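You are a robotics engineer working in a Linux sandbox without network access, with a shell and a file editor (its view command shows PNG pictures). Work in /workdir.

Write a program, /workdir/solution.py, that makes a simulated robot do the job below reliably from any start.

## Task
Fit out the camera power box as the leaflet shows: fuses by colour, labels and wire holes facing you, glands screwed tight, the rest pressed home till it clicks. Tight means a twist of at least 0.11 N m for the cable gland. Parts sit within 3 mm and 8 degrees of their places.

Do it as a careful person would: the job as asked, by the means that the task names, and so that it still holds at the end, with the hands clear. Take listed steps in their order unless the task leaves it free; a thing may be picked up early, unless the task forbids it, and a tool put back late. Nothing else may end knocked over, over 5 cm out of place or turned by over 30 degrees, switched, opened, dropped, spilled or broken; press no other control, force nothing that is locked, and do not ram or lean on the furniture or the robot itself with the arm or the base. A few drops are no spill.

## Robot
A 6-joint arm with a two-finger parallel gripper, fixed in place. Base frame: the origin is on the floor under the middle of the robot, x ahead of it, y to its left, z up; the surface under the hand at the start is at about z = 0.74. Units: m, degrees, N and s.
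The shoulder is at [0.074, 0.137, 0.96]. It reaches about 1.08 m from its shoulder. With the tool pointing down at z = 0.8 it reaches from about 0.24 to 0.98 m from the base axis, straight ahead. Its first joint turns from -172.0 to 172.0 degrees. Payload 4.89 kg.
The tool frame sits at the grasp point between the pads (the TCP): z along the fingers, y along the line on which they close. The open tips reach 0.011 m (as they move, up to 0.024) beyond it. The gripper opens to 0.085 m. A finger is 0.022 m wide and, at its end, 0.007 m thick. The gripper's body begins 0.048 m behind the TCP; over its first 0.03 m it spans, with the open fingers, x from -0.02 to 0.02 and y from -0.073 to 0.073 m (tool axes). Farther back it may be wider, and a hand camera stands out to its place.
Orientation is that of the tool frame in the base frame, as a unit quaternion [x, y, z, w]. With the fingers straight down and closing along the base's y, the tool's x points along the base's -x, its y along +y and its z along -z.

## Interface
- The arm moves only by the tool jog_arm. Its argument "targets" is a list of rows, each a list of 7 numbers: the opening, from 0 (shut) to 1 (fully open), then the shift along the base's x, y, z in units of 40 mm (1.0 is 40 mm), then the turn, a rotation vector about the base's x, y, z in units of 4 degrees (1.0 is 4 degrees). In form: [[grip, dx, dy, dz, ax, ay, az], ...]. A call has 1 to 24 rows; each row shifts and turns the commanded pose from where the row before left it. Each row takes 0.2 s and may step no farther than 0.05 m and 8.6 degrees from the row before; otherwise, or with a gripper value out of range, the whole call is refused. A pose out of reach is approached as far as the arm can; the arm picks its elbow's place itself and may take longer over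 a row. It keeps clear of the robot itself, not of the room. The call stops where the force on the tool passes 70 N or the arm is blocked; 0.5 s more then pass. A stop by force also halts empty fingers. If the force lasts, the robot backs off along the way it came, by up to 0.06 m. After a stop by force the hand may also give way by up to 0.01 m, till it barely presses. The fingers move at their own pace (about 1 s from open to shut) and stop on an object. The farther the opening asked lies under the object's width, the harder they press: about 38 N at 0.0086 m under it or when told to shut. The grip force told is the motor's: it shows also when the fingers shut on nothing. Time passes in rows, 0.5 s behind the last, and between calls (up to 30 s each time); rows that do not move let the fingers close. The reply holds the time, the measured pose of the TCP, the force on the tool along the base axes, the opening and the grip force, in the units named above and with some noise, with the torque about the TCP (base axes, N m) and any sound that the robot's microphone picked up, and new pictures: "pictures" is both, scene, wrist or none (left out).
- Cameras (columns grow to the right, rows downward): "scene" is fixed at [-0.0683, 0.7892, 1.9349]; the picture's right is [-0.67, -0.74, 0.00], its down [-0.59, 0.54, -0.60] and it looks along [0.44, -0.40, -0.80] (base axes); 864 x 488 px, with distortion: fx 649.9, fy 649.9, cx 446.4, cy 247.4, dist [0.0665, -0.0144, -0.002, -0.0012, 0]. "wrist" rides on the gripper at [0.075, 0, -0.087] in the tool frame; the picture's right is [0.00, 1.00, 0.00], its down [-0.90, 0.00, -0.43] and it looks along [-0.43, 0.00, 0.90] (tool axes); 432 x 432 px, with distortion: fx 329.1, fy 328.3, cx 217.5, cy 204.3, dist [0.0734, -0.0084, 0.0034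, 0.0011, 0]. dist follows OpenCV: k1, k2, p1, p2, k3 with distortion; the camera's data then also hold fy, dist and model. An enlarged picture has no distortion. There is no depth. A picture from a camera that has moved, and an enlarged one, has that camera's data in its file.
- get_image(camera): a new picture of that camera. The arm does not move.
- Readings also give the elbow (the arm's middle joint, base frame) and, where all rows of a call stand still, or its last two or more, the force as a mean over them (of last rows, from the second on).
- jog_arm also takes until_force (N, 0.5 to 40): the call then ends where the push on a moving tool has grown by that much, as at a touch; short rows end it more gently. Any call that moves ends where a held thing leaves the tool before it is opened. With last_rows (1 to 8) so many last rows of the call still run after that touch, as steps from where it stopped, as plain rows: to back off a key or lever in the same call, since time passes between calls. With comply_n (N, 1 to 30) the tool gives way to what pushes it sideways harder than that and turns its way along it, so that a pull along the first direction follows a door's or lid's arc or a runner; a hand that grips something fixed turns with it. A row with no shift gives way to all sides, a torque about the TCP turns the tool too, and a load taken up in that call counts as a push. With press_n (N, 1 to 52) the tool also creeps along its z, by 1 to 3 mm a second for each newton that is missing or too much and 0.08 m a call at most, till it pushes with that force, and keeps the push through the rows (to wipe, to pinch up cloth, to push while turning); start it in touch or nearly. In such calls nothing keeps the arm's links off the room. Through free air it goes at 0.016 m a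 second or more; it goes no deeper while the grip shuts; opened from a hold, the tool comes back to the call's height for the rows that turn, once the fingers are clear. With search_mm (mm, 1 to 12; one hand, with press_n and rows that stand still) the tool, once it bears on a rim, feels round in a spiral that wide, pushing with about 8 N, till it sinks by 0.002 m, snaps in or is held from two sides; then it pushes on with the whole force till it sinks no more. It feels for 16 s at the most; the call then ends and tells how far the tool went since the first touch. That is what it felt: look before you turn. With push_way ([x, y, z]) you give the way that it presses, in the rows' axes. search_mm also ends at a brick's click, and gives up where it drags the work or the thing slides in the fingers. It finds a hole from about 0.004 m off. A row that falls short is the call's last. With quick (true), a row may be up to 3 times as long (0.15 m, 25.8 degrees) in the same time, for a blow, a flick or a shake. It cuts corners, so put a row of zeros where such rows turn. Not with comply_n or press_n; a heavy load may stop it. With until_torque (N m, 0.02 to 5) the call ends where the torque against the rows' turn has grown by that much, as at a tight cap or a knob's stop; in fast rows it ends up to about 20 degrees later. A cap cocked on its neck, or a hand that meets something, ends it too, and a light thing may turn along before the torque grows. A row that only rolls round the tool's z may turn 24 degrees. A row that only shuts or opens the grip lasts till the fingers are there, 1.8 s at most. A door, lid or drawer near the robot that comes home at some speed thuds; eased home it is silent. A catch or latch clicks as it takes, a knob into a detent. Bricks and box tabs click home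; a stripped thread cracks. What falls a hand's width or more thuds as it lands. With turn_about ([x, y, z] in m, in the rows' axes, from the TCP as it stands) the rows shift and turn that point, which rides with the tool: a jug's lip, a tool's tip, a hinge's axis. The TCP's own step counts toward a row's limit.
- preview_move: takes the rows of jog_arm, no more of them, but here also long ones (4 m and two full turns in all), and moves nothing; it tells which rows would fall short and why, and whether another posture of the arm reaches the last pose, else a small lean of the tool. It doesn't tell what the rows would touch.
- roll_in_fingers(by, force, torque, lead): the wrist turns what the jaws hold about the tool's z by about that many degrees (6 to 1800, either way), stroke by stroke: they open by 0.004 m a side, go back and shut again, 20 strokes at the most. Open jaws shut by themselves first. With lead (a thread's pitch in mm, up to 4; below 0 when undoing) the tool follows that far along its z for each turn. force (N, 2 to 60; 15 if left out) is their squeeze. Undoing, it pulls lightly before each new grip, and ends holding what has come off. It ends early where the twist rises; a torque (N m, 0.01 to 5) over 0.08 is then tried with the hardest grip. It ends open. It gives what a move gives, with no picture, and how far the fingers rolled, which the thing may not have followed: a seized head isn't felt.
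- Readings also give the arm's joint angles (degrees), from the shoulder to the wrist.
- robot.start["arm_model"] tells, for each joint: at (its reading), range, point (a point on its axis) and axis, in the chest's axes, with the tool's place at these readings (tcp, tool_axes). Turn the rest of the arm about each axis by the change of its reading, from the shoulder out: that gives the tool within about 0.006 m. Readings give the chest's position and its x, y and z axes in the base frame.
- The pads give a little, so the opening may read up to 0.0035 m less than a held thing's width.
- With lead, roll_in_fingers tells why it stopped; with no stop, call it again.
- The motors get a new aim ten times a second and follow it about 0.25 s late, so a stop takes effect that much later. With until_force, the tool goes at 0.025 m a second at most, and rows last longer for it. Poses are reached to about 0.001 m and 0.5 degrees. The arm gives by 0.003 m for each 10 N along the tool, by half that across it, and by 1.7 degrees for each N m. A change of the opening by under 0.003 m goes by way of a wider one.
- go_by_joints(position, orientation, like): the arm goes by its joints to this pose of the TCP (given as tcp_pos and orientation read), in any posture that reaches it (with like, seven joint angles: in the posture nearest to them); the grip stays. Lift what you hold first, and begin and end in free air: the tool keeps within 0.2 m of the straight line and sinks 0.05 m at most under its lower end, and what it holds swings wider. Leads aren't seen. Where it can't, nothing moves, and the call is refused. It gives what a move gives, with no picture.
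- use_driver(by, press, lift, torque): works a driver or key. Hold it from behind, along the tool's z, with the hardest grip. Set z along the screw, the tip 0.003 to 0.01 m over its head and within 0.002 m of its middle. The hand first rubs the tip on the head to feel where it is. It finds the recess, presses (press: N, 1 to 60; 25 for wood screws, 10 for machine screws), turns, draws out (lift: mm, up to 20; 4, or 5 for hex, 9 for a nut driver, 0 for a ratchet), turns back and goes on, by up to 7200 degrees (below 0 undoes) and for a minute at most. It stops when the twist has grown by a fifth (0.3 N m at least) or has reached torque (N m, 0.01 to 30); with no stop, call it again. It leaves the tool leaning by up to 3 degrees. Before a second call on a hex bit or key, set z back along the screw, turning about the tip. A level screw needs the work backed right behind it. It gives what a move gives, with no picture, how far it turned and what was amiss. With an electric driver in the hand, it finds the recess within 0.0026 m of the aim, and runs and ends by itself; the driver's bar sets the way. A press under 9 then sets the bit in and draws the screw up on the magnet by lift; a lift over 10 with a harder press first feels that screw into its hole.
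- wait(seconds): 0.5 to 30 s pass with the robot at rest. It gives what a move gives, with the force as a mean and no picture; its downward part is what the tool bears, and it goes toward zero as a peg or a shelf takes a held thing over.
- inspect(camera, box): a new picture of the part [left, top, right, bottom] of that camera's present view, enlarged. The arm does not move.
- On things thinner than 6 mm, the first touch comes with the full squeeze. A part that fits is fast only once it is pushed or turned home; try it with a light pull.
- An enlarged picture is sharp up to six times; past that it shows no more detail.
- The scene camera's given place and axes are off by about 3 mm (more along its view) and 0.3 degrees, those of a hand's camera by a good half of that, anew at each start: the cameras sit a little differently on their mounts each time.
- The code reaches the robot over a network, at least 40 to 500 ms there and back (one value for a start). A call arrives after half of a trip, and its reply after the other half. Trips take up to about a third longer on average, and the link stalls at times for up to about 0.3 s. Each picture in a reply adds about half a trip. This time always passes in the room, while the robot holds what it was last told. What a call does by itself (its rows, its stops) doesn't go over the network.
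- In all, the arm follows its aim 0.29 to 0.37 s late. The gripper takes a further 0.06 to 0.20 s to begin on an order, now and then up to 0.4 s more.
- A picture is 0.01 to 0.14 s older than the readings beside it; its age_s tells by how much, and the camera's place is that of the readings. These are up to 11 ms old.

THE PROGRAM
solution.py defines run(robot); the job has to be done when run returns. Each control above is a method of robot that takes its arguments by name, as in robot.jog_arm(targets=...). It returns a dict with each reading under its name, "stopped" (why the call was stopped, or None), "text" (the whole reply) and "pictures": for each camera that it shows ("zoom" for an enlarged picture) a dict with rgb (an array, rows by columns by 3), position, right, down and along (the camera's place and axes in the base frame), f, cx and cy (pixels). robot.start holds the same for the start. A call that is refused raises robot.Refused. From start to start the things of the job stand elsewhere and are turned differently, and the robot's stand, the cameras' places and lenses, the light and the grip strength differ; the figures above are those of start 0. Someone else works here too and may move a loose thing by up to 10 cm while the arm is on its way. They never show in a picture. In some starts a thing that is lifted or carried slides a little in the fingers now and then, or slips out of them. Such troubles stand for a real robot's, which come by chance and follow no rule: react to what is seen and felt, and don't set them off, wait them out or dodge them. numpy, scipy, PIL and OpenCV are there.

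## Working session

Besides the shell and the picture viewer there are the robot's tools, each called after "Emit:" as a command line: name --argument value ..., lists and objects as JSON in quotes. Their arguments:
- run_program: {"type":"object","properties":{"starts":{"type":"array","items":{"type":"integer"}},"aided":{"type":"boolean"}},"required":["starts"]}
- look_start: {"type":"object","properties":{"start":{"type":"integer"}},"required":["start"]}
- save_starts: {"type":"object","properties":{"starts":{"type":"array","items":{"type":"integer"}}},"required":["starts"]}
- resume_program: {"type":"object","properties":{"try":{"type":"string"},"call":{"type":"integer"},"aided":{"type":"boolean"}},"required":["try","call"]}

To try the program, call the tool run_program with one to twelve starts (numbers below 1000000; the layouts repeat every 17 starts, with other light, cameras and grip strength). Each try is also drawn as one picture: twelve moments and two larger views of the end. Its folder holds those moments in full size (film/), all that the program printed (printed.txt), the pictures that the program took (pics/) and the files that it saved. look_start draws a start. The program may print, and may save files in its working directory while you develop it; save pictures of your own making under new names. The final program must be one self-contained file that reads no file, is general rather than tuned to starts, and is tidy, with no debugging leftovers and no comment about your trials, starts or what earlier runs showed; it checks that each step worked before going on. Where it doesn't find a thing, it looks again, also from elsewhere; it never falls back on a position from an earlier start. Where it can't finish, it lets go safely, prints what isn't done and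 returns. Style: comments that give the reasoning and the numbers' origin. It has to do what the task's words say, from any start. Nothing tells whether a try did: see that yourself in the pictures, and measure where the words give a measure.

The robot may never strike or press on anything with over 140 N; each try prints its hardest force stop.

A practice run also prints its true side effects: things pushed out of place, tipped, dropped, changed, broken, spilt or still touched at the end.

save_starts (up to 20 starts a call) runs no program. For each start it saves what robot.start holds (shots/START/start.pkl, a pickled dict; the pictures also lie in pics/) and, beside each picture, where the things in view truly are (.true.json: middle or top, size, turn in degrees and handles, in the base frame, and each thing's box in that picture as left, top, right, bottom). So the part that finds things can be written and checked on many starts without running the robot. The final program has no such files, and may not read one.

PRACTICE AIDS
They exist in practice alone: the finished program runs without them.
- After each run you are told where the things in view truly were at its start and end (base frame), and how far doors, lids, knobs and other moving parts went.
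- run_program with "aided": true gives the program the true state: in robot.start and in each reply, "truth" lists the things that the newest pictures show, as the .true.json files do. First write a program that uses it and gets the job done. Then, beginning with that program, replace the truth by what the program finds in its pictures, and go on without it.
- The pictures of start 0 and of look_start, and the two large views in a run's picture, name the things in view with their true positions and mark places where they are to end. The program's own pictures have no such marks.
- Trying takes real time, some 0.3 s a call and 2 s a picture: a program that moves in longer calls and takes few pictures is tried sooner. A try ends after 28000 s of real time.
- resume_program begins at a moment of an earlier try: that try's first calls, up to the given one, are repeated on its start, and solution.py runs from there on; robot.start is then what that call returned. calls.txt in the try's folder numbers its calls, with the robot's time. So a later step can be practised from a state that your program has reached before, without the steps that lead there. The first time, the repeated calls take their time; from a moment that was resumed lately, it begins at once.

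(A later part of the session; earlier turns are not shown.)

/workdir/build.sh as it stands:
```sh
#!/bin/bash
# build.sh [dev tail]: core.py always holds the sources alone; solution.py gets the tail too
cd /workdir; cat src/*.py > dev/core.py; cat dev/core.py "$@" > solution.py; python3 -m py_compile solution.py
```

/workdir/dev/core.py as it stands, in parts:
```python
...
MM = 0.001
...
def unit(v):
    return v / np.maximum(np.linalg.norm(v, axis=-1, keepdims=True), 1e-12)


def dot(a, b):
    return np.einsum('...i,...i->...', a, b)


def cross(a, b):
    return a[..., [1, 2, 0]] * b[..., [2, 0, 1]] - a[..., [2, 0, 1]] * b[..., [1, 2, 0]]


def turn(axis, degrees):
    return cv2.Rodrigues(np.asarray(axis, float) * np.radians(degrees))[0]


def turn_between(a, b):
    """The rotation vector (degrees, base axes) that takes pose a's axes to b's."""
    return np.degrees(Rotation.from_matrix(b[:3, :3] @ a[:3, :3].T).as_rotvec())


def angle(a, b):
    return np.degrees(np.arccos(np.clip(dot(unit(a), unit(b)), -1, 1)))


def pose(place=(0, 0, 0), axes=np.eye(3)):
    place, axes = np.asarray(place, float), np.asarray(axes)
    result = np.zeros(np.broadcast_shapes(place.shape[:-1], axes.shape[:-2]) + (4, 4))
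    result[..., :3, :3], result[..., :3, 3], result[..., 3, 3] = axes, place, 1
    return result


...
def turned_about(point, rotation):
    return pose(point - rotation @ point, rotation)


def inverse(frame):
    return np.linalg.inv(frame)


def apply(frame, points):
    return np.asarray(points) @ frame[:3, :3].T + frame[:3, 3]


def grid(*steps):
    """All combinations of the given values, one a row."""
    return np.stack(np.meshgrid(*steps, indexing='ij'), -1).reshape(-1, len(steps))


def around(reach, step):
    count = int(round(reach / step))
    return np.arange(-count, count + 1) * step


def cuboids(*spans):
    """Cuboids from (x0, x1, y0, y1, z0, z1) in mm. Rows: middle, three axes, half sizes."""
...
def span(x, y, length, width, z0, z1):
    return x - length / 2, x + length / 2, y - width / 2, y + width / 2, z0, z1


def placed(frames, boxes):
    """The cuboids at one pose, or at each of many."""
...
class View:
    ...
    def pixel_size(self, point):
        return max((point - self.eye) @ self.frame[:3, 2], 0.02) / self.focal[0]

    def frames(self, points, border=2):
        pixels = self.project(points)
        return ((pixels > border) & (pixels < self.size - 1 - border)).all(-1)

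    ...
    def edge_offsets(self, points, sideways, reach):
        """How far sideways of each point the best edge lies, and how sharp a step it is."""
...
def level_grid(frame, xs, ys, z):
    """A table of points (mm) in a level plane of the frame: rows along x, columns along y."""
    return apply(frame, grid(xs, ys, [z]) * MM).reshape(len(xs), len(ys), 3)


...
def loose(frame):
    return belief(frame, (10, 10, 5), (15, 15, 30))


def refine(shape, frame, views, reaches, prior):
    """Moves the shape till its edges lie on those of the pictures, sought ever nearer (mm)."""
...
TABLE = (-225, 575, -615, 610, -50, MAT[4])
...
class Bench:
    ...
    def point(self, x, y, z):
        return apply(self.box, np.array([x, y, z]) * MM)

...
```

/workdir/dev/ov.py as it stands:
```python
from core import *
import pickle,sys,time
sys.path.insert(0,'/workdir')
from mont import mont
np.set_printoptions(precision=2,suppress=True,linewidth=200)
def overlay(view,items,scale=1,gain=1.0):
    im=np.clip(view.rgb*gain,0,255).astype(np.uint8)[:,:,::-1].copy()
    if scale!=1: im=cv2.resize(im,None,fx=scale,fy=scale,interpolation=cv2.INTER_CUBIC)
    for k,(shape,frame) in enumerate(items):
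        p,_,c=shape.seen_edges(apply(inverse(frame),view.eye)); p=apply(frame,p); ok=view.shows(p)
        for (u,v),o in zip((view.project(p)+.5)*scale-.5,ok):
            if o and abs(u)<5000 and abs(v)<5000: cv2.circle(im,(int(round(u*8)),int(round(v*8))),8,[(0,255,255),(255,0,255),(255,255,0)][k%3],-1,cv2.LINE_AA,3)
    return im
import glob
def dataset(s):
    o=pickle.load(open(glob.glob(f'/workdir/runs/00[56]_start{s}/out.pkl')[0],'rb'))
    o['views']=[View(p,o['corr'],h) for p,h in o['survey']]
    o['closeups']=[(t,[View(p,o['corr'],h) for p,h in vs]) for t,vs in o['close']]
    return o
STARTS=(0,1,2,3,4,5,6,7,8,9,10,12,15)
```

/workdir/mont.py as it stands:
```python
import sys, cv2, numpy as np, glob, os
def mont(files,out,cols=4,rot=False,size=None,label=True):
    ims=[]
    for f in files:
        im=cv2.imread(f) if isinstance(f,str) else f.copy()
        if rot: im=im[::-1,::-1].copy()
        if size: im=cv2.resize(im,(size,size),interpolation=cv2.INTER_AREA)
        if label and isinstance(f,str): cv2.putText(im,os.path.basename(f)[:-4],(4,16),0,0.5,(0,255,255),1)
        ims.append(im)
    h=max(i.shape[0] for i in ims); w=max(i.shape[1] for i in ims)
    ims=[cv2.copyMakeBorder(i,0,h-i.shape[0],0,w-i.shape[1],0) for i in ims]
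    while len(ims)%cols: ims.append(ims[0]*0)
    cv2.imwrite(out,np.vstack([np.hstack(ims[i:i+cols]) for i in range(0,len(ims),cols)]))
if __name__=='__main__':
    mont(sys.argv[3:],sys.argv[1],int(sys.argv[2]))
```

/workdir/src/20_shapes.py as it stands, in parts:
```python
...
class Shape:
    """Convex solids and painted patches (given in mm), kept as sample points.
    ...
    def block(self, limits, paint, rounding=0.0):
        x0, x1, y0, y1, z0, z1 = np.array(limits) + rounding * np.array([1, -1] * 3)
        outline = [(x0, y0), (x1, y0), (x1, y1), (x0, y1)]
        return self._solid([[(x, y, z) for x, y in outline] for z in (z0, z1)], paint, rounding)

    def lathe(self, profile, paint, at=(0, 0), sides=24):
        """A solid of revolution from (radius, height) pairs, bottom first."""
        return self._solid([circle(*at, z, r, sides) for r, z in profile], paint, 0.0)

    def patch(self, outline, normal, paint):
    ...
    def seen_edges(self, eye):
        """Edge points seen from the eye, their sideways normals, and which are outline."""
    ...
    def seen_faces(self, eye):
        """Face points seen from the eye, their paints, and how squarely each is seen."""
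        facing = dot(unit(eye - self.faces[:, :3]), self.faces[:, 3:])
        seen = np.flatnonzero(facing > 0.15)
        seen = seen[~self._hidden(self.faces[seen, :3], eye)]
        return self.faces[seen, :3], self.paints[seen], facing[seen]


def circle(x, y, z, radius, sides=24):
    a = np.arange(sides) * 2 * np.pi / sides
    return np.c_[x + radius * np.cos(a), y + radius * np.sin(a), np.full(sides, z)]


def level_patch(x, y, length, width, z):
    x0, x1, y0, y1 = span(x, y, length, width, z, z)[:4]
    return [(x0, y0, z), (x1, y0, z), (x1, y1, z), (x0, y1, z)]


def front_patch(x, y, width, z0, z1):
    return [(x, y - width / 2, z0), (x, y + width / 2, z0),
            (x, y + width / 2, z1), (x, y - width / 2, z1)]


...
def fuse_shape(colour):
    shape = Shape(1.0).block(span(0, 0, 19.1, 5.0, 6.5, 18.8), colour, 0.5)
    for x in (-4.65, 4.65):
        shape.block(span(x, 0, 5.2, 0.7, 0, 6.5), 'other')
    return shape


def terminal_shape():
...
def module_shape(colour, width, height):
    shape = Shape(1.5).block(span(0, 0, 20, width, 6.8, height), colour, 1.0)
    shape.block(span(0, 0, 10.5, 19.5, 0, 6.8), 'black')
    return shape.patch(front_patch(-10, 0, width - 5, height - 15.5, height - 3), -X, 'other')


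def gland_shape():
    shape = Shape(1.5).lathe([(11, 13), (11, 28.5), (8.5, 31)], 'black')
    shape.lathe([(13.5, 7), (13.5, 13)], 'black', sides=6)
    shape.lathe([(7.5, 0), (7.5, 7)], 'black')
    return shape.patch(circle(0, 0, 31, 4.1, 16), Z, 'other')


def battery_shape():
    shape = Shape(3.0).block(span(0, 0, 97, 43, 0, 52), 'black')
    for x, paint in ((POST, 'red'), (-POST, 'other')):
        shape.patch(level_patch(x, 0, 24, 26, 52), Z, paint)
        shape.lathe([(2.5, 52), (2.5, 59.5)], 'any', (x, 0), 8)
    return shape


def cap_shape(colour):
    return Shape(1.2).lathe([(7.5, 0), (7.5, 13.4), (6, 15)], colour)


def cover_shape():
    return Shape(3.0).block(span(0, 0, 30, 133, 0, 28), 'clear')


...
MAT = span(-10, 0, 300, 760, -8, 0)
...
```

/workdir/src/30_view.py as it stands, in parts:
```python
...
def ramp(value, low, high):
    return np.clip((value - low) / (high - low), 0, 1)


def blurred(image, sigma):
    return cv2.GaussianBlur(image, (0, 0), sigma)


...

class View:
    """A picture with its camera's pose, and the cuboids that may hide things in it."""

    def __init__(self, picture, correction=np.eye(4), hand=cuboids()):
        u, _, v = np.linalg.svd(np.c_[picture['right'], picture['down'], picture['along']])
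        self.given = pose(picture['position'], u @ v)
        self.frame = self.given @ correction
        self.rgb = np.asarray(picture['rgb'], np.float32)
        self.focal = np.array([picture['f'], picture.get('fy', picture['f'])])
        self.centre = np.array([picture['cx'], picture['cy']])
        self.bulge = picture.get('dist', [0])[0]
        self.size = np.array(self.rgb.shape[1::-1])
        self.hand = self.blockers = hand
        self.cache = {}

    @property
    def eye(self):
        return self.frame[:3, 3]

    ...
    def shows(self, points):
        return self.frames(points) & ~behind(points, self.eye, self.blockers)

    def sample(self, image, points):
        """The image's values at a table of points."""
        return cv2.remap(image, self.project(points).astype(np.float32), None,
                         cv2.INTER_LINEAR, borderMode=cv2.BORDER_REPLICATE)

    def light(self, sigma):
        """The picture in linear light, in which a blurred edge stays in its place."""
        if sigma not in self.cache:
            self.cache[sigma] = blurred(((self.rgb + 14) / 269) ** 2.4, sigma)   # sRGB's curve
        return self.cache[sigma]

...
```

```bash
cd /workdir && python3 - <<'E'
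s=open('src/30_view.py').read()
s=s.replace("def __init__(self, picture, correction=np.eye(4), hand=cuboids()):","def __init__(self, picture, correction=np.eye(4), hand=cuboids(), white=160):")
s=s.replace("        self.cache = {}\n","        self.white, self.cache = np.float32(white), {}\n")
s=s.replace('''    def light(self, sigma):''','''    def paint(self, name):
        """How much each pixel looks like the paint, from 0 to 1."""
        if 'hsv' not in self.cache:
            smooth = blurred(self.rgb, 1.2)
            hue, saturation, value = cv2.split(cv2.cvtColor(smooth / self.white, cv2.COLOR_RGB2HSV))
            saturation[smooth.min(2) > 232] = 0       # burnt out: its tint is the balance's own
            self.cache['hsv'] = hue, saturation, value
        if name not in self.cache:
            self.cache[name] = np.float32(likeness(name, *self.cache['hsv']))
        return self.cache[name]

    def light(self, sigma):''')
s=s.replace('''class View:''','''# Hue, its spread and the least saturation of each paint, once the mat is made white.
HUES = {'purple': (270, 18, 0.14), 'pink': (334, 14, 0.14), 'red': (2, 10, 0.25),
        'orange': (25, 11, 0.3), 'yellow': (52, 13, 0.4), 'green': (128, 16, 0.25)}


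def likeness(paint, hue, saturation, value):
    def hue_near(middle, spread):
        return ramp(abs((hue - middle + 180) % 360 - 180), spread + 2, spread - 2)

    if paint in HUES:
        middle, spread, least = HUES[paint]
        return (hue_near(middle, spread) * ramp(saturation, least - 0.04, least + 0.04)
                * ramp(saturation * value, 0.06, 0.1))
    if paint == 'blue':     # a relay has hue 220 and saturation 0.62, the table 211.5 and 0.4
        return (ramp((hue - 211.5) / 9 + (saturation - 0.4) / 0.22, 0.75, 1.15)
                * hue_near(228, 16) * ramp(saturation, 0.16, 0.24))
    if paint == 'black':
        return ramp(value, 0.52, 0.42) * ramp(saturation * value, 0.09, 0.06)
    # The grey cap and the clear cover are bluer than the mat and paler than the table.
    return (hue_near(215, 35) * ramp(saturation, 0.018, 0.034) * ramp(saturation, 0.3, 0.24)
            * ramp(value, 0.25, 0.35))


class View:''')
open('src/30_view.py','w').write(s)
E
./build.sh; cd dev; python3 - <<'E'
s=open('ov.py').read()
s=s.replace("    return o\n","""    mat=apply(o['box'],grid([-130,-115,115,130],np.arange(-150,151,10),[0])*MM)
    w=np.median(np.vstack([v.sample(v.rgb,mat[None])[0][v.shows(mat)] for v in o['views']]),0); o['white']=w
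    for v in o['views']+[v for t,vs in o['closeups'] for v in vs]: v.white=np.float32(w)
    return o
""")
s+='''
COL=dict(purple=(200,0,130),pink=(200,150,255),red=(0,0,255),orange=(0,128,255),yellow=(0,255,255),green=(0,200,0),blue=(255,60,0),black=(90,90,90),grey=(255,255,200))
def paints(v): return np.uint8(np.clip(sum(v.paint(n)[...,None]*c for n,c in COL.items()),0,255))
'''
open('ov.py','w').write(s)
E
cat > t8.py <<'E'
from ov import *
ims=[]
o=dataset(15); vs=[o['views'][k] for k in (0,2,5,7,8,9)]+[v for t,vs in o['closeups'] if 'cover' in t['name'] for v in vs]
o=dataset(4); vs+=[v for t,vs in o['closeups'] if 'cover' in t['name'] or 'batt' in t['name'] for v in vs]
o=dataset(10); vs+=[v for t,vs in o['closeups'] if 'cover' in t['name'] or 'relay' in t['name'] for v in vs]
for i in range(0,18,6): ims+=[overlay(v,[]) for v in vs[i:i+6]]+[paints(v) for v in vs[i:i+6]]
mont(ims,'../v/a.png',6,size=280)
E
python3 t8.py
```

```text
(no output)
```

View /workdir/v/a.png

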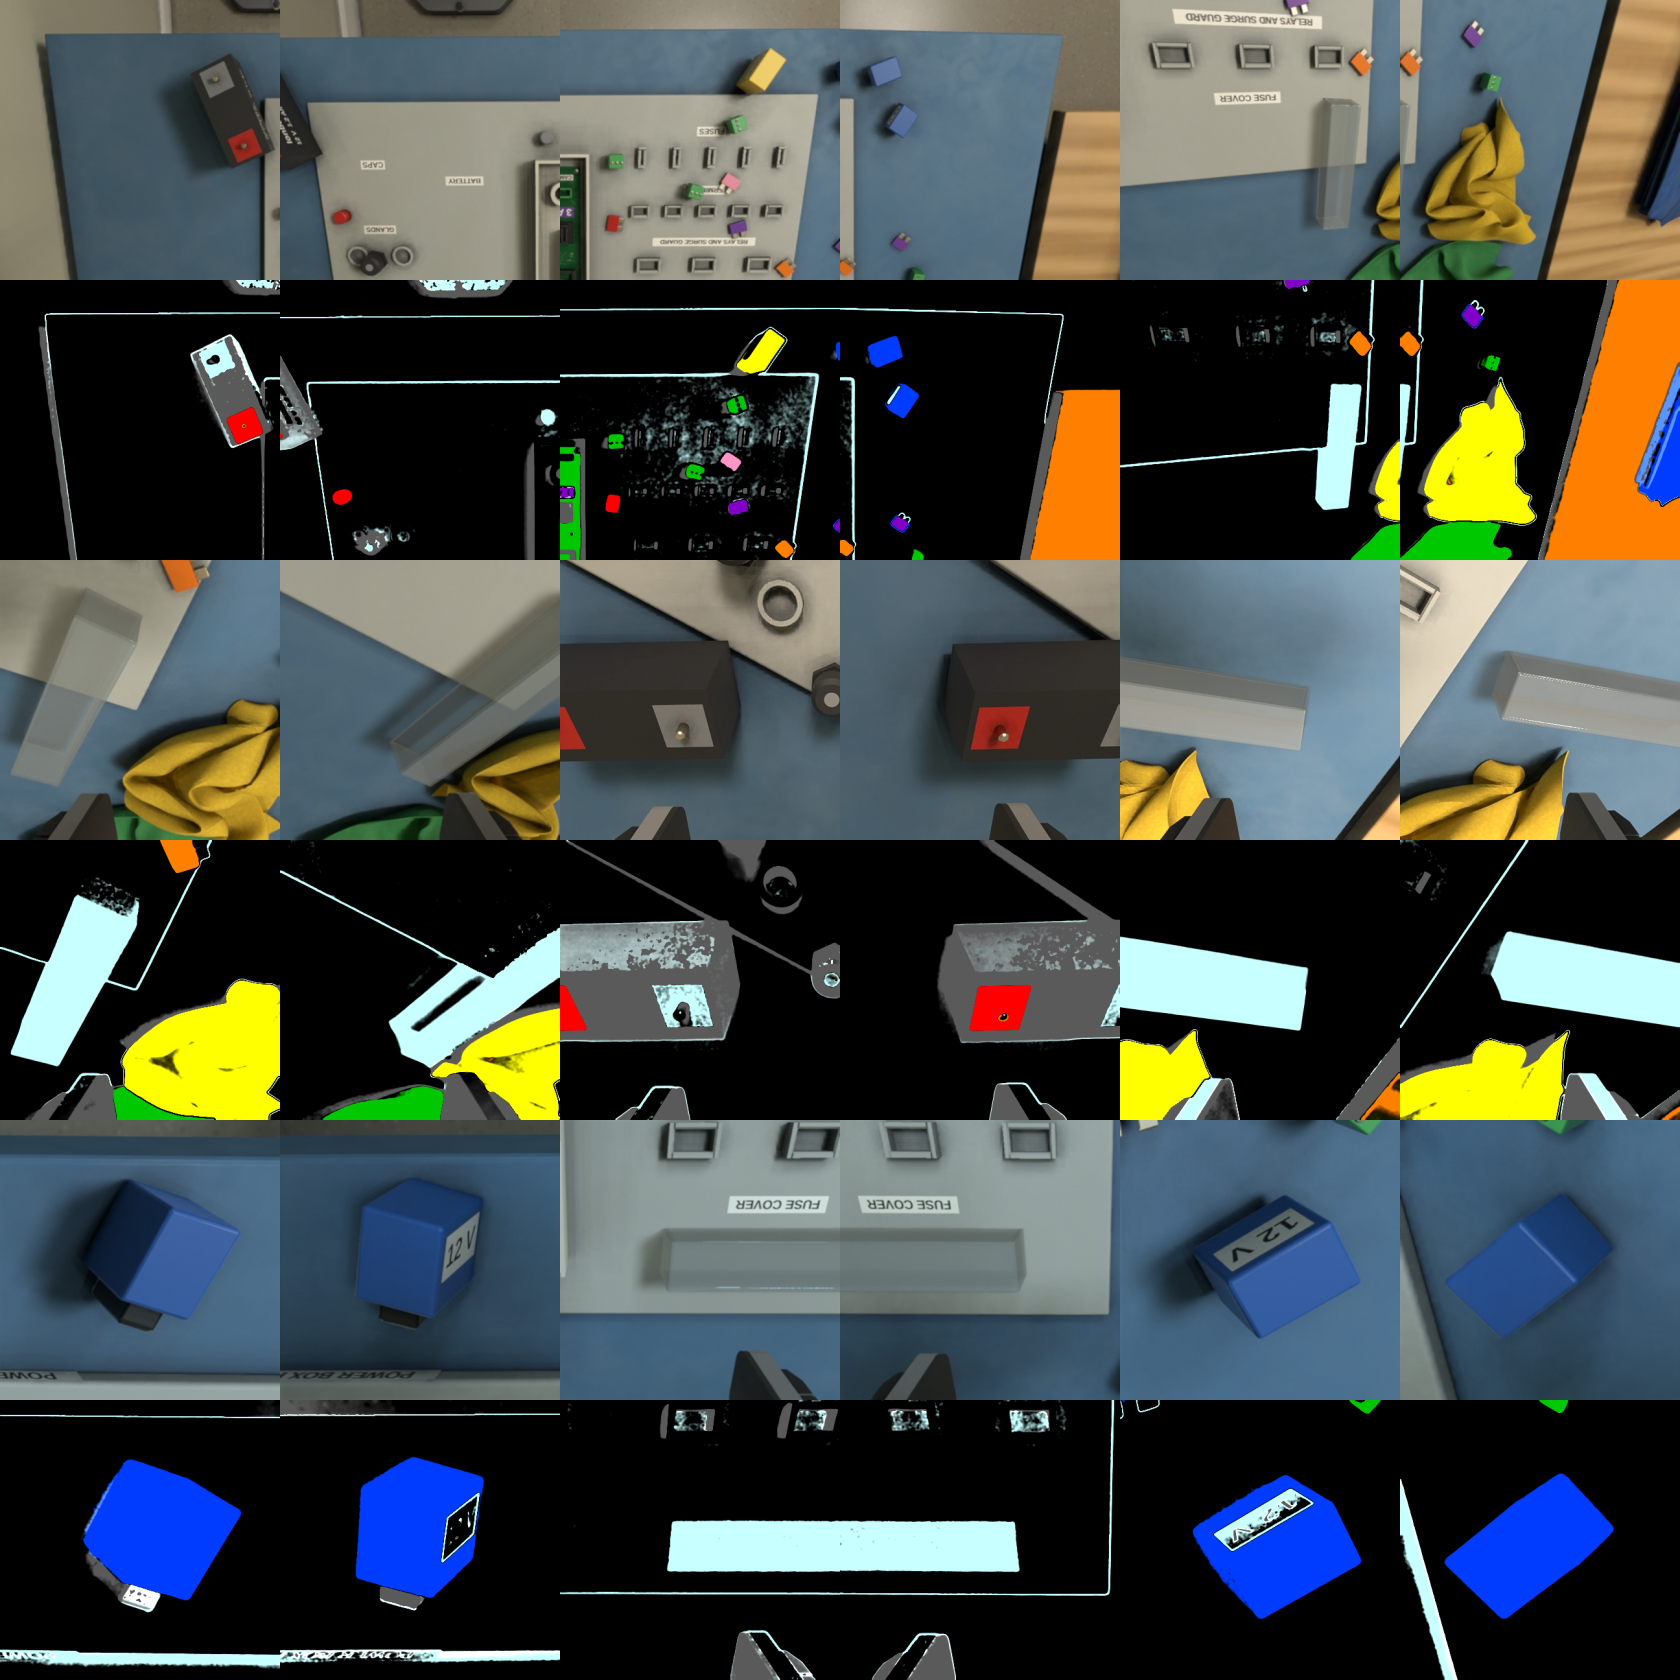

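```bash
cd /workdir && python3 - <<'E'
s=open('src/20_shapes.py').read()
s=s.replace("""    return Shape(3.0).block(span(0, 0, 30, 133, 0, 28), 'clear')
""","""    shape = Shape(3.0).block(span(0, 0, 30, 133, 0, 28), 'any')   # only its top shows a tint
    return shape.patch(level_patch(0, 0, 30, 133, 28), Z, 'grey')
""")
open('src/20_shapes.py','w').write(s)
E
cat > src/25_kinds.py <<'E'
# ------------------------------------------------------------------- parts

SQUARE_TURNS = Rotation.create_group('O').as_matrix().round()


class Kind:
    """A sort of part: its shape, its main paint, and how many turns about z leave it the same."""

    def __init__(self, name, shape, paint, folds=1):
        self.name, self.shape, self.paint, self.folds = name, shape, paint, folds
        self.body = shape.boxes[0]
        self.round, self.large = folds > 2, shape.radius > 0.05
        # Turns that leave the body's outline nearly as it is; the details must decide.
        alike = abs(abs(SQUARE_TURNS) @ self.body[4] - self.body[4]).max(1) < 1.3 * MM
        self.lookalikes = [turned_about(self.body[0], r) for r in SQUARE_TURNS[alike]
                           if r[2, 2] > 0 or name != 'fuse cover']
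        # The orientations that the search tries; large parts can only rest on a face.
        ups = grid(*[around(1 if self.large else 2, 1)] * 3)
        ups = ups[(ups[:, 0] >= 0) & (ups.any(1)) & ((ups[:, 1] == 0) | (not self.round))]
        if self.large:
            ups = np.array([Z]) if name == 'fuse cover' else np.eye(3)
        ups = np.unique(unit(ups).round(6), axis=0)
        self.orientations = np.array([
            [turn(Z, yaw) @ righting(up) for yaw in range(0, 360, 5 if self.large else 15)]
            for up in ups])
        self.square = abs(ups).max(1) > 0.99


def righting(direction):
    """The least rotation that makes the direction point up."""
    axis = cross(direction, Z)
    return turn(unit(axis) if np.linalg.norm(axis) > 1e-6 else X, angle(direction, Z))


FUSES = {colour: Kind(f'{colour} fuse', fuse_shape(colour), colour, 2)
         for colour in ('purple', 'pink', 'red', 'orange')}
GLAND = Kind('gland', gland_shape(), 'black', 6)
COVER = Kind('fuse cover', cover_shape(), 'grey', 2)
TERMINAL = Kind('terminal block', terminal_shape(), 'green')
RELAY = Kind('relay', module_shape('blue', 28, 33), 'blue')
SURGE = Kind('surge guard', module_shape('yellow', 34, 43), 'yellow')
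BATTERY = Kind('battery', battery_shape(), 'black')
RED_CAP, GREY_CAP = (Kind(f'{colour} cap', cap_shape(colour), colour, 12)
                     for colour in ('red', 'grey'))


class Part:
    def __init__(self, kind, frame):
        self.kind, self.frame, self.seated = kind, frame, False

    @property
    def middle(self):
        return apply(self.frame, self.kind.shape.middle)

    @property
    def boxes(self):
        return placed(self.frame, self.kind.shape.boxes)


E
cat > src/37_find.py <<'E'
def outline_scores(kind, view, point, axes):
    """How well the paint round the point matches the silhouette, by orientation and by shift."""
    shape = kind.shape
    cell = 1.2 * shape.step
    half = int(shape.radius / cell) + 4
    size, steps = 2 * half + 1, around((2 * half - 3) * cell, cell)
    table = (point + grid(steps, steps) @ axes[:2]).reshape(len(steps), len(steps), 3)
    paint = view.sample(blurred(view.paint(kind.paint), 0.4 * cell / view.pixel_size(point)), table)
    windows = np.lib.stride_tricks.sliding_window_view(paint, (size, size))
    local = np.float32(axes @ kind.orientations.reshape(-1, 3, 3))

    def silhouettes(name):
        faces = shape.faces[shape.paints == name].T
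        cells = np.int32(local[:, :2] @ np.float32((faces[:3] - shape.middle[:, None]) / cell) + half + 0.5)
        index = (np.arange(len(local))[:, None] * size + cells[:, 0]) * size + cells[:, 1]
        strip = np.zeros((len(local) * size, size), np.float32)
        strip.flat[index[local[:, 2] @ np.float32(faces[3:]) > 0]] = 1
        return cv2.morphologyEx(strip, cv2.MORPH_CLOSE, np.ones((3, 3)))

    inside = silhouettes(kind.paint)
    # Paint is wanted just inside the outline and not just outside it.
    weights = (inside - 0.9 * blurred(inside, 2.0)) * np.maximum(inside, 1 - silhouettes('any'))
    weights, inside = weights.reshape(len(local), -1), inside.reshape(len(local), -1)
    scores = weights / (dot(weights, inside)[:, None] + 1e-6) @ windows.reshape(-1, size * size).T
    return scores.reshape(*kind.orientations.shape[:2], *windows.shape[:2]), steps[half:-half]


def rough_fits(kind, views, point):
    """Likely poses from two views. A shift across both lines of sight is the same in both."""
    sights = [unit(view.eye - point) for view in views]
    across = unit(cross(*sights))
    axes = [np.array([across, cross(sight, across), sight]) for sight in sights]
    (first, shifts), (second, _) = (outline_scores(kind, v, point, a) for v, a in zip(views, axes))
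    both, fits = (first.max(3) + second.max(3)) / 2, []
    merit = both.max((1, 2))
    for up in np.argsort(-merit - 0.15 * kind.square)[:7]:
        if merit[up] < max(0.2, 0.6 * merit.max()):
            continue
        yaw, row = np.unravel_index(both[up].argmax(), both[up].shape)
        normals, sums = np.zeros((3, 3)), np.zeros(3)
        for view, scores, frame in zip(views, (first, second), axes):
            ray = unit(point + shifts[[row, scores[up, yaw, row].argmax()]] @ frame[:2] - view.eye)
            normals += np.eye(3) - np.outer(ray, ray)
            sums += view.eye - ray * (ray @ view.eye)
        rotation = kind.orientations[up, yaw]
        fits.append(pose(np.linalg.solve(normals, sums) - rotation @ kind.shape.middle, rotation))
    return fits


def agreement(kind, frame, views):
    """The shares of the model's edges and of its paint that the pictures confirm."""
    totals = np.zeros((2, 2))
    for view in views:
        eye = apply(inverse(frame), view.eye)
        points, sideways, clear = kind.shape.seen_edges(eye)
        points, sideways = apply(frame, points), sideways @ frame[:3, :3].T
        slack = 0.25 * MM + 1.5 * view.pixel_size(points.mean(0))
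        offsets, steps = view.edge_offsets(points, sideways, 2 * slack)
        weights = view.shows(points) * np.where(clear, 1, 0.5)
        totals[0] += weights @ (ramp(steps, 0.05, 0.35) * np.exp(-(offsets / slack) ** 2)), weights.sum()
        points, paints, facing = kind.shape.seen_faces(eye)
        points = apply(frame, points)
        weights = facing * view.shows(points)
        for paint in set(paints) - {'any'}:
            mine = paints == paint
            found = view.sample(view.paint(kind.paint if paint == 'other' else paint), points[None, mine])[0]
            # Labels, holes and plugs are small but tell which way round the part is.
            share = weights[mine] * (1 if paint == kind.paint else 2)
            totals[1] += share @ (1 - found if paint == 'other' else found), share.sum()
    return totals[:, 0] / (totals[:, 1] + 2)


def ground(box, points):
    """The height of the mat or the table under each point."""
    x, y, _ = apply(inverse(box), points).T / MM
    on_mat = (x > MAT[0] + 1) & (x < MAT[1] - 1) & (abs(y) < MAT[3] - 1)
    return box[2, 3] + np.where(on_mat, 0, MAT[4] * MM)


def identify(kind, views, point, box):
    """Poses of a part of this kind near the point, each with its merit, the best first."""
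    shape = kind.shape

    def fitted(frame, reaches):
        frame = refine(shape, frame, views, np.array(reaches) * (shape.step / MM) ** 0.5, loose(frame))
        corners = apply(frame, shape.corners)
        sunk = (ground(box, corners) - corners[:, 2]).max()
        return agreement(kind, frame, views).mean() - 0.3 * ramp(sunk, 1.2 * MM, 5 * MM), frame

    def ranked(fits):
        return sorted(fits, key=lambda fit: -fit[0])

    fits = ranked([fitted(frame, (3, 2.5, 2, 1.5, 1)) for frame in rough_fits(kind, views[-2:], point)])
    if fits:
        fits += [fitted(fits[0][1] @ other, (1.5, 1, 0.7)) for other in kind.lookalikes]
    return ranked(fits)


E
./build.sh; cd dev; cat >> ov.py <<'E'
KIND={'standby battery':BATTERY,'green terminal block':TERMINAL,'plug-in relay':RELAY,'surge guard':SURGE,'fuse cover':COVER,'red terminal cap':RED_CAP,'grey terminal cap':GREY_CAP,'cable gland':GLAND,**{c+' blade fuse':k for c,k in FUSES.items()}}
def differs(kind,a,b):
    if kind.round: return angle(a[:3,2],b[:3,2])
    return min(np.linalg.norm(turn_between(a,b@pose(axes=turn(Z,360/kind.folds*k)))) for k in range(kind.folds))
E
cat > t10.py <<'E'
from ov import *
from collections import defaultdict
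R=defaultdict(list); bad=[]; allf={}
for s in STARTS:
    o=dataset(s); rng=np.random.default_rng(s)
    for i,(t,vs) in enumerate(o['closeups']):
        k=KIND[t['name']]; t0=time.time(); c=np.array(t['centre'])
        fits=identify(k,vs,c+rng.uniform(-.005,.005,3),o['box']); dt=time.time()-t0
        if not fits: print(s,i,t['name'],'none'); bad+=[overlay(v,[]) for v in vs]; continue
        m,f=fits[0]; rival=max([a for a,g in fits if differs(k,f,g)>20],default=0); e=(apply(f,k.shape.middle)-c)*1e3; tilt=angle(f[:3,2],Z); allf[s,i]=f
        R[t['name'].split()[-1]].append([m,m-rival,*e,tilt-t['tilt'],dt])
        if m<.6 or m-rival<.03 or np.linalg.norm(e)>2.5 or abs(tilt-t['tilt'])>4:
            print(s,i,t['name'],round(m,2),round(m-rival,2),agreement(k,f,vs),e,round(tilt),t['tilt']); bad+=[overlay(v,[(k.shape,f)]) for v in vs]
for n,a in R.items(): a=np.array(a); print(n,len(a),'min',a.min(0),'med',np.median(a,0),'max',a.max(0))
if bad: mont(bad[:36],'../v/a.png',6,size=280)
pickle.dump(allf,open('allf.pkl','wb'))
E
export OMP_NUM_THREADS=1 OPENBLAS_NUM_THREADS=1; time python3 t10.py
```

```text
0 1 red terminal cap 0.97 0.01 [0.95 0.99] [-1.27  0.72 -0.84] 180 0
1 0 red terminal cap 0.95 0.01 [0.91 0.99] [ 1.17 -0.26 -0.76] 180 0
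2 0 red terminal cap 0.9 0.01 [0.86 0.96] [-0.42  0.1  -0.76] 180 0
2 6 plug-in relay 0.88 0.02 [0.78 0.97] [-0.34  0.49  0.65] 1 0
2 14 green terminal block 0.58 0.02 [0.45 0.73] [-0.78  0.5   6.37] 154 90
3 0 red terminal cap 0.96 0.01 [0.93 0.99] [1.04 0.69 0.58] 0 0
4 1 red terminal cap 0.96 0.01 [0.92 0.99] [ 1.27  0.68 -0.68] 180 0
4 5 plug-in relay 0.88 0.03 [0.8  0.96] [1.09 0.27 0.72] 2 0
5 1 red terminal cap 0.91 0.01 [0.88 0.95] [0.26 0.23 0.38] 0 0
5 14 plug-in relay 0.9 0.02 [0.81 0.98] [ 0.99  0.42 -0.07] 1 0
6 1 red terminal cap 0.91 0.0 [0.86 0.97] [-1.51  0.27  0.52] 0 0
7 1 red terminal cap 0.95 0.02 [0.92 0.99] [ 0.01 -1.06  0.53] 0 0
7 8 surge guard 0.84 0.01 [0.72 0.96] [-0.28 -0.31  0.4 ] 0 0
7 13 plug-in relay 0.89 0.03 [0.84 0.94] [ 0.11 -1.03  0.75] 2 0
8 1 red terminal cap 0.94 0.0 [0.92 0.96] [0.69 0.95 0.69] 0 0
8 9 fuse cover 0.78 0.78 [0.68 0.89] [-0.14 10.2   3.54] 1 0
9 1 red terminal cap 0.74 0.0 [0.73 0.75] [-0.41 -1.31  1.08] 0 0
10 1 red terminal cap 0.9 0.02 [0.81 0.98] [-0.8   0.44  0.15] 0 0
10 10 purple blade fuse 0.73 0.1 [0.52 0.93] [-1.13  1.16  1.78] 96 90
12 0 red terminal cap 0.91 0.01 [0.84 0.99] [-0.57 -0.25 -0.71] 180 0
12 1 standby battery 0.54 0.06 [0.56 0.86] [ 3.51 -2.92 -4.81] 5 0
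15 1 red terminal cap 0.96 0.01 [0.93 0.99] [ 1.04  0.77 -0.5 ] 180 0
battery 13 min [ 0.54  0.05 -1.23 -2.92 -4.81 -1.26  0.15] med [ 0.92  0.07  0.72  0.16 -0.29  0.21  0.17] max [0.94 0.08 3.51 1.44 0.65 5.18 0.19]
cap 13 min [ 0.74  0.   -1.51 -1.31 -0.84  0.04  0.26] med [0.94 0.01 0.01 0.27 0.15 0.27 0.29] max [  0.97   0.02   1.27   0.95   1.08 179.93   0.32]
fuse 65 min [ 0.73  0.04 -1.58 -1.03 -1.17 -2.78  0.22] med [ 0.88  0.1  -0.23  0.5  -0.28  0.33  0.24] max [0.93 0.26 1.66 1.81 1.78 5.73 0.26]
block 65 min [ 0.58  0.02 -1.49 -1.48 -0.47  0.07  0.44] med [ 0.91  0.14 -0.27  0.37  0.74  0.47  0.51] max [ 0.96  0.2   1.88  1.38  6.37 64.17  0.57]
relay 26 min [ 0.73  0.02 -1.91 -1.03 -0.5  -1.61  0.3 ] med [ 0.88  0.12 -0.01  0.46  0.35  0.74  0.33] max [0.92 0.2  1.22 1.34 1.07 1.63 0.36]
cover 13 min [ 0.78  0.78 -1.79 -1.47 -0.67  0.1   0.08] med [ 0.92  0.92 -0.4   0.67  0.54  0.76  0.09] max [ 0.96  0.96  1.67 10.2   3.54  2.06  0.1 ]
guard 13 min [ 0.84  0.01 -1.67 -0.89 -0.12  0.22  0.38] med [ 0.9   0.13 -0.19  0.48  0.51  0.39  0.42] max [0.93 0.19 1.2  1.36 1.39 1.07 0.45]
gland 1 min [ 0.87  0.21 -0.7   0.83  0.05  0.37  0.28] med [ 0.87  0.21 -0.7   0.83  0.05  0.37  0.28] max [ 0.87  0.21 -0.7   0.83  0.05  0.37  0.28]
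real	1m12.079s
user	1m11.733s
sys	0m0.440s
```

View /workdir/v/a.png

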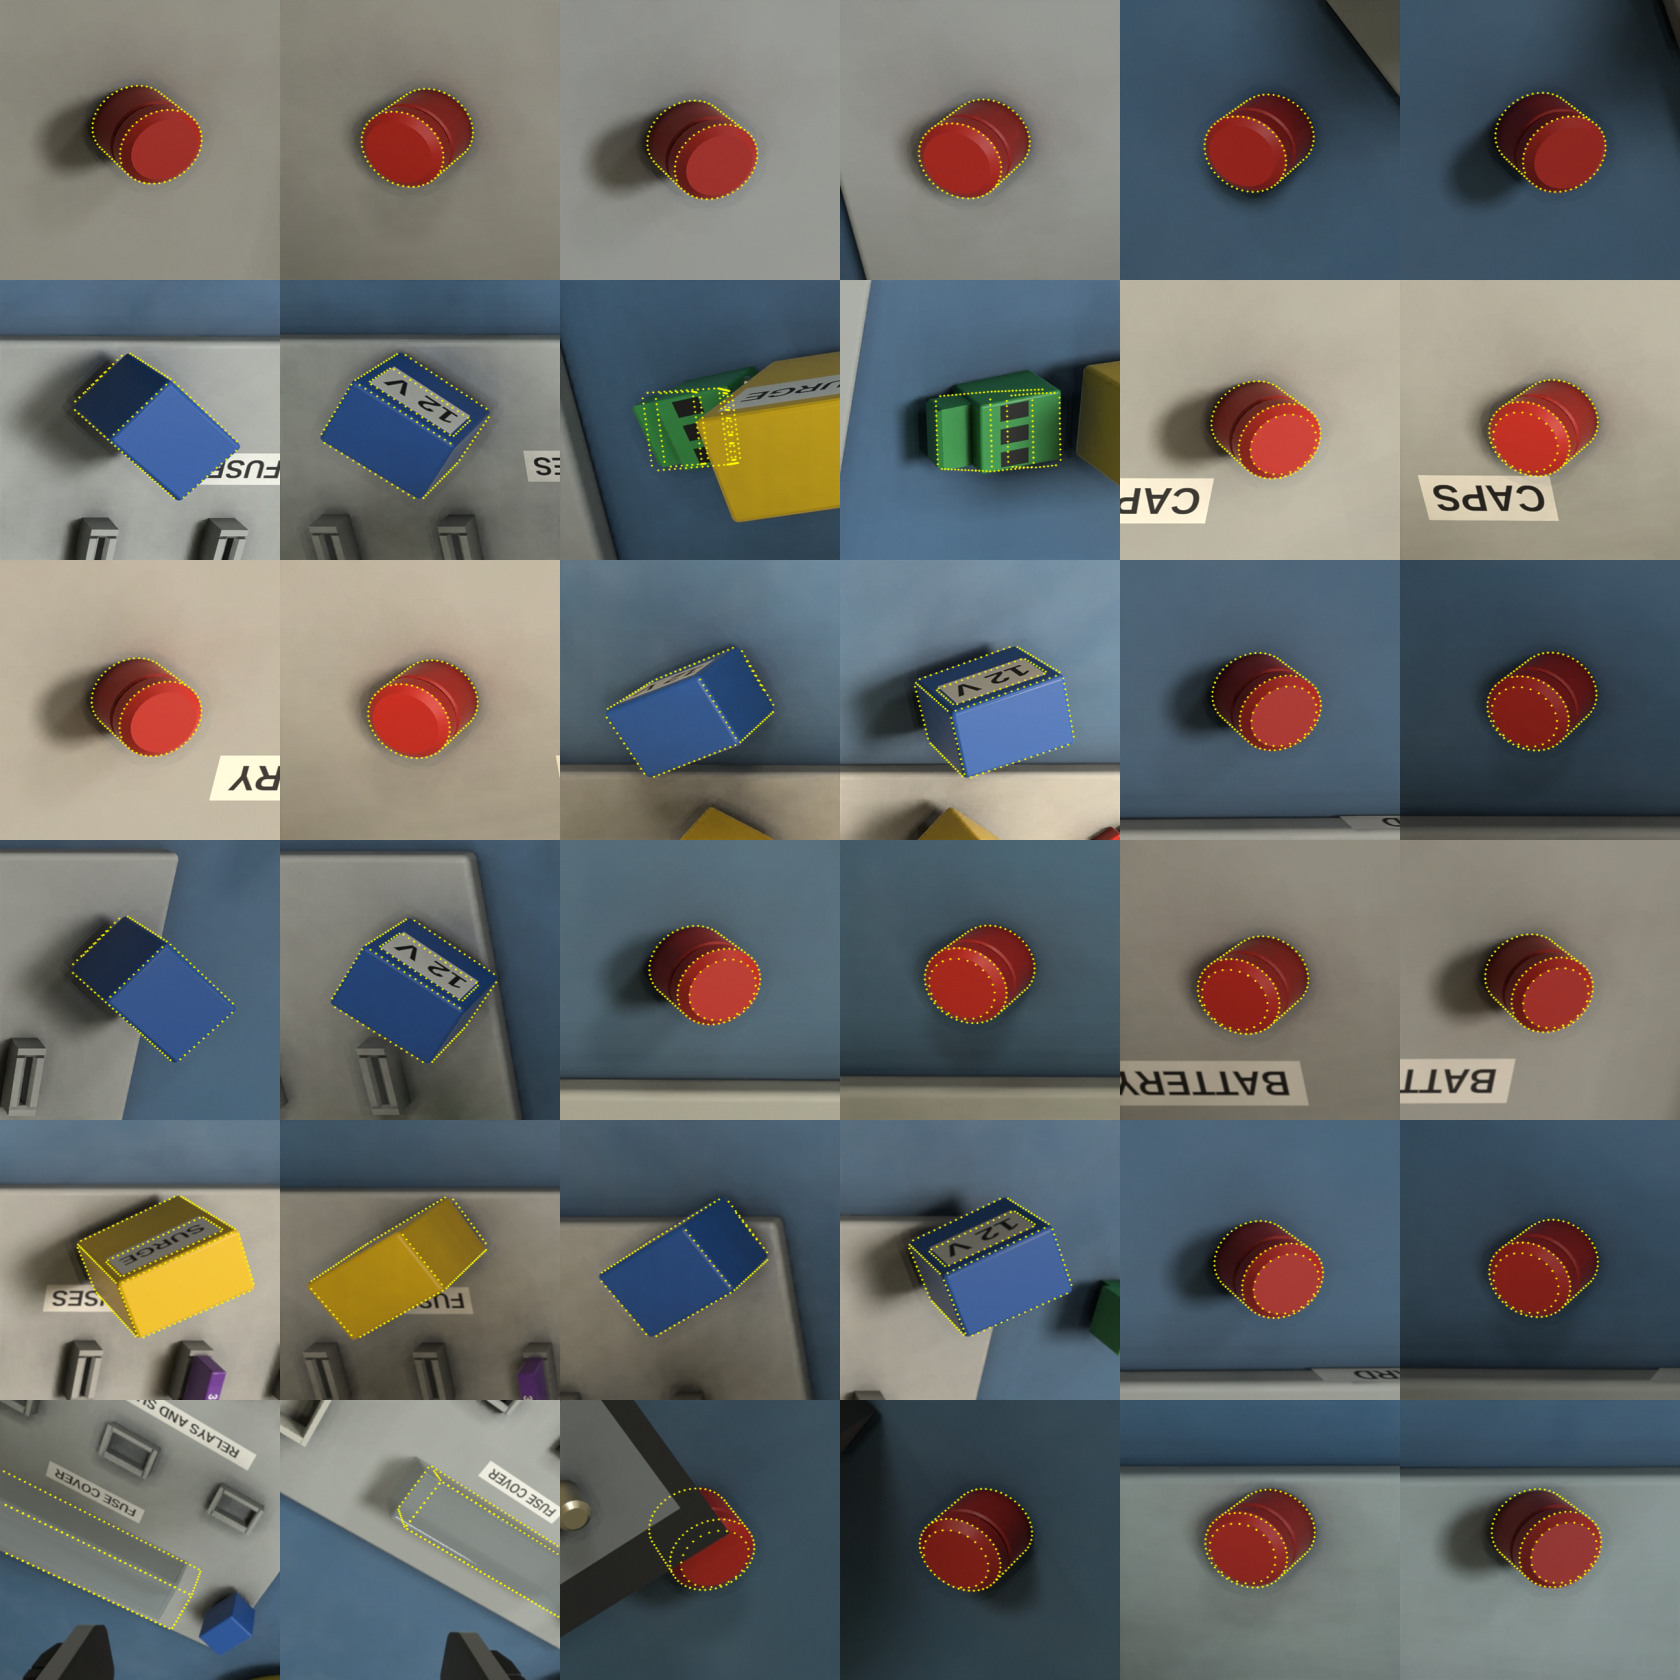

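```bash
cd /workdir && python3 - <<'E'
s=open('src/20_shapes.py').read()
s=s.replace("front_patch(-10, 0, width - 5, height - 15.5, height - 3)","front_patch(-10, 0, width - 5.5, height - 15.3, height - 3)")
s=s.replace("""    return Shape(1.2).lathe([(7.5, 0), (7.5, 13.4), (6, 15)], colour)
""","""    shape = Shape(1.0).lathe([(7.5, 0), (7.5, 13.4), (6, 15)], colour)
    return shape.patch(circle(0, 0, 0, 3, 12), -Z, 'any')               # the bore
""")
open('src/20_shapes.py','w').write(s)
E
cat >> src/37_find.py <<'E'
def sightings(kind, views, box):
    """Blots of the kind's paint and size: (strength, place, the eye that saw it), strongest first."""
    cell, found = 2.0, []
    xs, ys = np.arange(TABLE[0], 300, cell), np.arange(TABLE[2] + 15, TABLE[3] - 15, cell)
    table = level_grid(box, xs, ys, kind.shape.middle[2] / MM - 4)
    width = np.sort(kind.body[4])[:2].mean() / MM / cell       # half the blot's width, in cells
    for view in views:
        paint = view.sample(view.paint(kind.paint), table) * view.frames(table)
        if kind is BATTERY:
            paint = cv2.morphologyEx(paint, cv2.MORPH_CLOSE, np.ones((15, 15)))   # over its marks
        # Opening removes thin lines, such as the blend at the mat's edge.
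        paint = cv2.morphologyEx(paint, cv2.MORPH_OPEN, np.ones((3, 3) if kind.paint in ('grey', 'black') else (1, 1)))
        blot = blurred(paint, 0.6 * width) - blurred(paint, 2.2 * width)
        peaks = (blot > 0.2) & (blot == cv2.dilate(blot, np.ones((int(2 * width) | 1,) * 2)))
        found += [(strength, place, view.eye) for strength, place, shown
                  in zip(blot[peaks], table[peaks], view.shows(table[peaks])) if shown]
    return sorted(found, key=lambda sighting: -sighting[0])


E
./build.sh; cd dev; cat > t11.py <<'E'
from ov import *
KS=[BATTERY,SURGE,RELAY,GLAND,COVER,TERMINAL,RED_CAP,GREY_CAP,*FUSES.values()]
for s in STARTS:
    o=dataset(s); t0=time.time(); line=[]
    for k in KS:
        seen=[]; txt=''
        for st,p,eye in sightings(k,o['views'],o['box']):
            if any(np.linalg.norm(p-q)<r for q,r in seen): continue
            t=min(o['truth'],key=lambda t:np.linalg.norm(t['centre']-p)-max(t['size'])/2); near=np.linalg.norm(t['centre']-p)<max(t['size'])/2+.01
            q=apply(inverse(o['box']),p)*1e3
            if near and KIND.get(t['name']) is k: tag='+'; seen.append((np.array(t['centre']),max(t['size'])/2+.012))
            elif near: tag='c' if 'cloth' in t['name'] else None; seen.append((p,.025))
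            else: tag='b' if abs(q[0])<104 and abs(q[1])<140 else '?'; seen.append((p,.025))
            if tag and txt.count(tag)<(9 if tag=='+' else 3 if tag=='?' else 1): txt+=f'{tag}{st*100:.0f}'
        line.append(k.name[:5]+':'+txt)
    print(s,' '.join(line),round(time.time()-t0,1))
E
export OMP_NUM_THREADS=1 OPENBLAS_NUM_THREADS=1; python3 t11.py
```

```text
0 batte:+73b68?50?43?37 surge:?65+62?62?54 relay:+74+70 gland:b70?69?60?59 fuse :b66+64?29 termi:+73+70+69b67+66+64?63?49?46 red c:+72b60 grey :?67b52?38?32 purpl:b68+68+67 pink :+63b62 red f:+63b61 orang:+62b59 4.1
1 batte:b67+66?60?41?37 surge:+67?65?64?54 relay:+70+68 gland:b70?67?67?60 fuse :+64b56?32 termi:+71+68+68+68+67b66?54?53?52 red c:+73b60 grey :?71b57?40?26 purpl:+68b67+63 pink :+67b62 red f:b63+62 orang:+62b60 3.5
2 batte:b68+63?46?41?36 surge:+67?65?63?54 relay:+71+70 gland:+71b63?61?60?56 fuse :+65b53?36 termi:+72+71+71+66b64+60?54?51?49 red c:+69b55 grey :?71b61?31 purpl:b67+64+62 pink :+62b61 red f:+65b59 orang:+70b57 3.3
3 batte:?68+64b62?35?31 surge:+74?65?65?54 relay:+73+46 gland:b69?67?62?60 fuse :+64?28b27?25?21 termi:+69+69+68+68b65+63?55?54?45 red c:+72?55b48 grey :?66?57?57b55 purpl:b70+66+66 pink :+63b47 red f:+65b51?47 orang:+63b50 3.3
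4 batte:b68+66?64?63?43 surge:+68?65?62?55 relay:+71+70 gland:?69?69b64?61 fuse :+64?48?34?34b25 termi:+70+64b62+62+60?54?51+50?49 red c:+72b46 grey :?70?61?61b58 purpl:+67b63+62 pink :b51 red f:+64b49 orang:b50+46?27?27 3.3
5 batte:b67+64?45?36?34 surge:+74?65?64?54 relay:+73+70 gland:?67b64?62?59 fuse :+64b64?31?23 termi:+71+70+69+69b64+56?55?53?47 red c:+69b58 grey :?69b53?41?23 purpl:b70+65+62 pink :b62+62 red f:+63b57?48 orang:+62b56 3.4
6 batte:+69b68?59?54?49 surge:+72?64?61?55 relay:+73+69 gland:?65b64?62?56 fuse :+64?46?42?34b30 termi:+69+66+65+64+63b62?46?46?45 red c:+68b53 grey :?70b55?50?47 purpl:b70+63+61 pink :+65b61 red f:+67b54 orang:+60b55 3.4
7 batte:b67+66?46?41?36 surge:+68?64?60?54 relay:+72+71 gland:?72?69b64?62 fuse :+64b51?35 termi:+72+70+65+63b60+54?51?46?45 red c:+71b49 grey :?70b63?32?24 purpl:+67b63+63 pink :+67b60 red f:+63b55 orang:+62b54?25 3.3
8 batte:b67+67?56?50?50 surge:+73?63?63?55 relay:+74+72 gland:?71b64?60?59 fuse :+64?36b35 termi:+67+67+67b66+64+63?50?46?45 red c:+69b53 grey :?70b55?45 purpl:+65b63+62 pink :+67b62 red f:+65b55 orang:+64b55?25 3.4
9 batte:+69b68?64?46?35 surge:+68?64?64?54 relay:+72+71 gland:?67?66b64?61 fuse :+64?48?43?39b38 termi:+71+70+69b67+65+63?53?46?46 red c:+67b51 grey :?72b67?58?53 purpl:b65+65+63 pink :+62b62 red f:+64b55 orang:+65b53?25 3.4
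10 batte:?66b61+52?44?41 surge:+71?64?62?55 relay:+71+68 gland:b70?68?60?60 fuse :+64b57?41?40?38 termi:+70?68+68+68b64+60?60+60 red c:+71b53 grey :?73?72b62?62 purpl:b66+64+63 pink :+65b60 red f:+63b57?47 orang:+66b56 3.6
12 batte:b68+65?41?39?39 surge:+66?64?58?56 relay:+50+45 gland:?70?67b65?60 fuse :+65b62?33?31?28 termi:+71+70+69+66+62b61?51?46?45 red c:+72?68b54 grey :?65b62?51?38 purpl:b67+65+64 pink :+63b61 red f:+62?58b54 orang:+66b53?35 3.8
15 batte:+68b68?57?52?51 surge:+68?63?61?55 relay:+69+69 gland:?68?68b64?61 fuse :+63b59?41 termi:+72+69+67+66b65+64?49?45?44 red c:+72b53 grey :?72b60?43?35 purpl:+65+64b62 pink :+63b60 red f:+68b54 orang:+67b54?25 3.7
```

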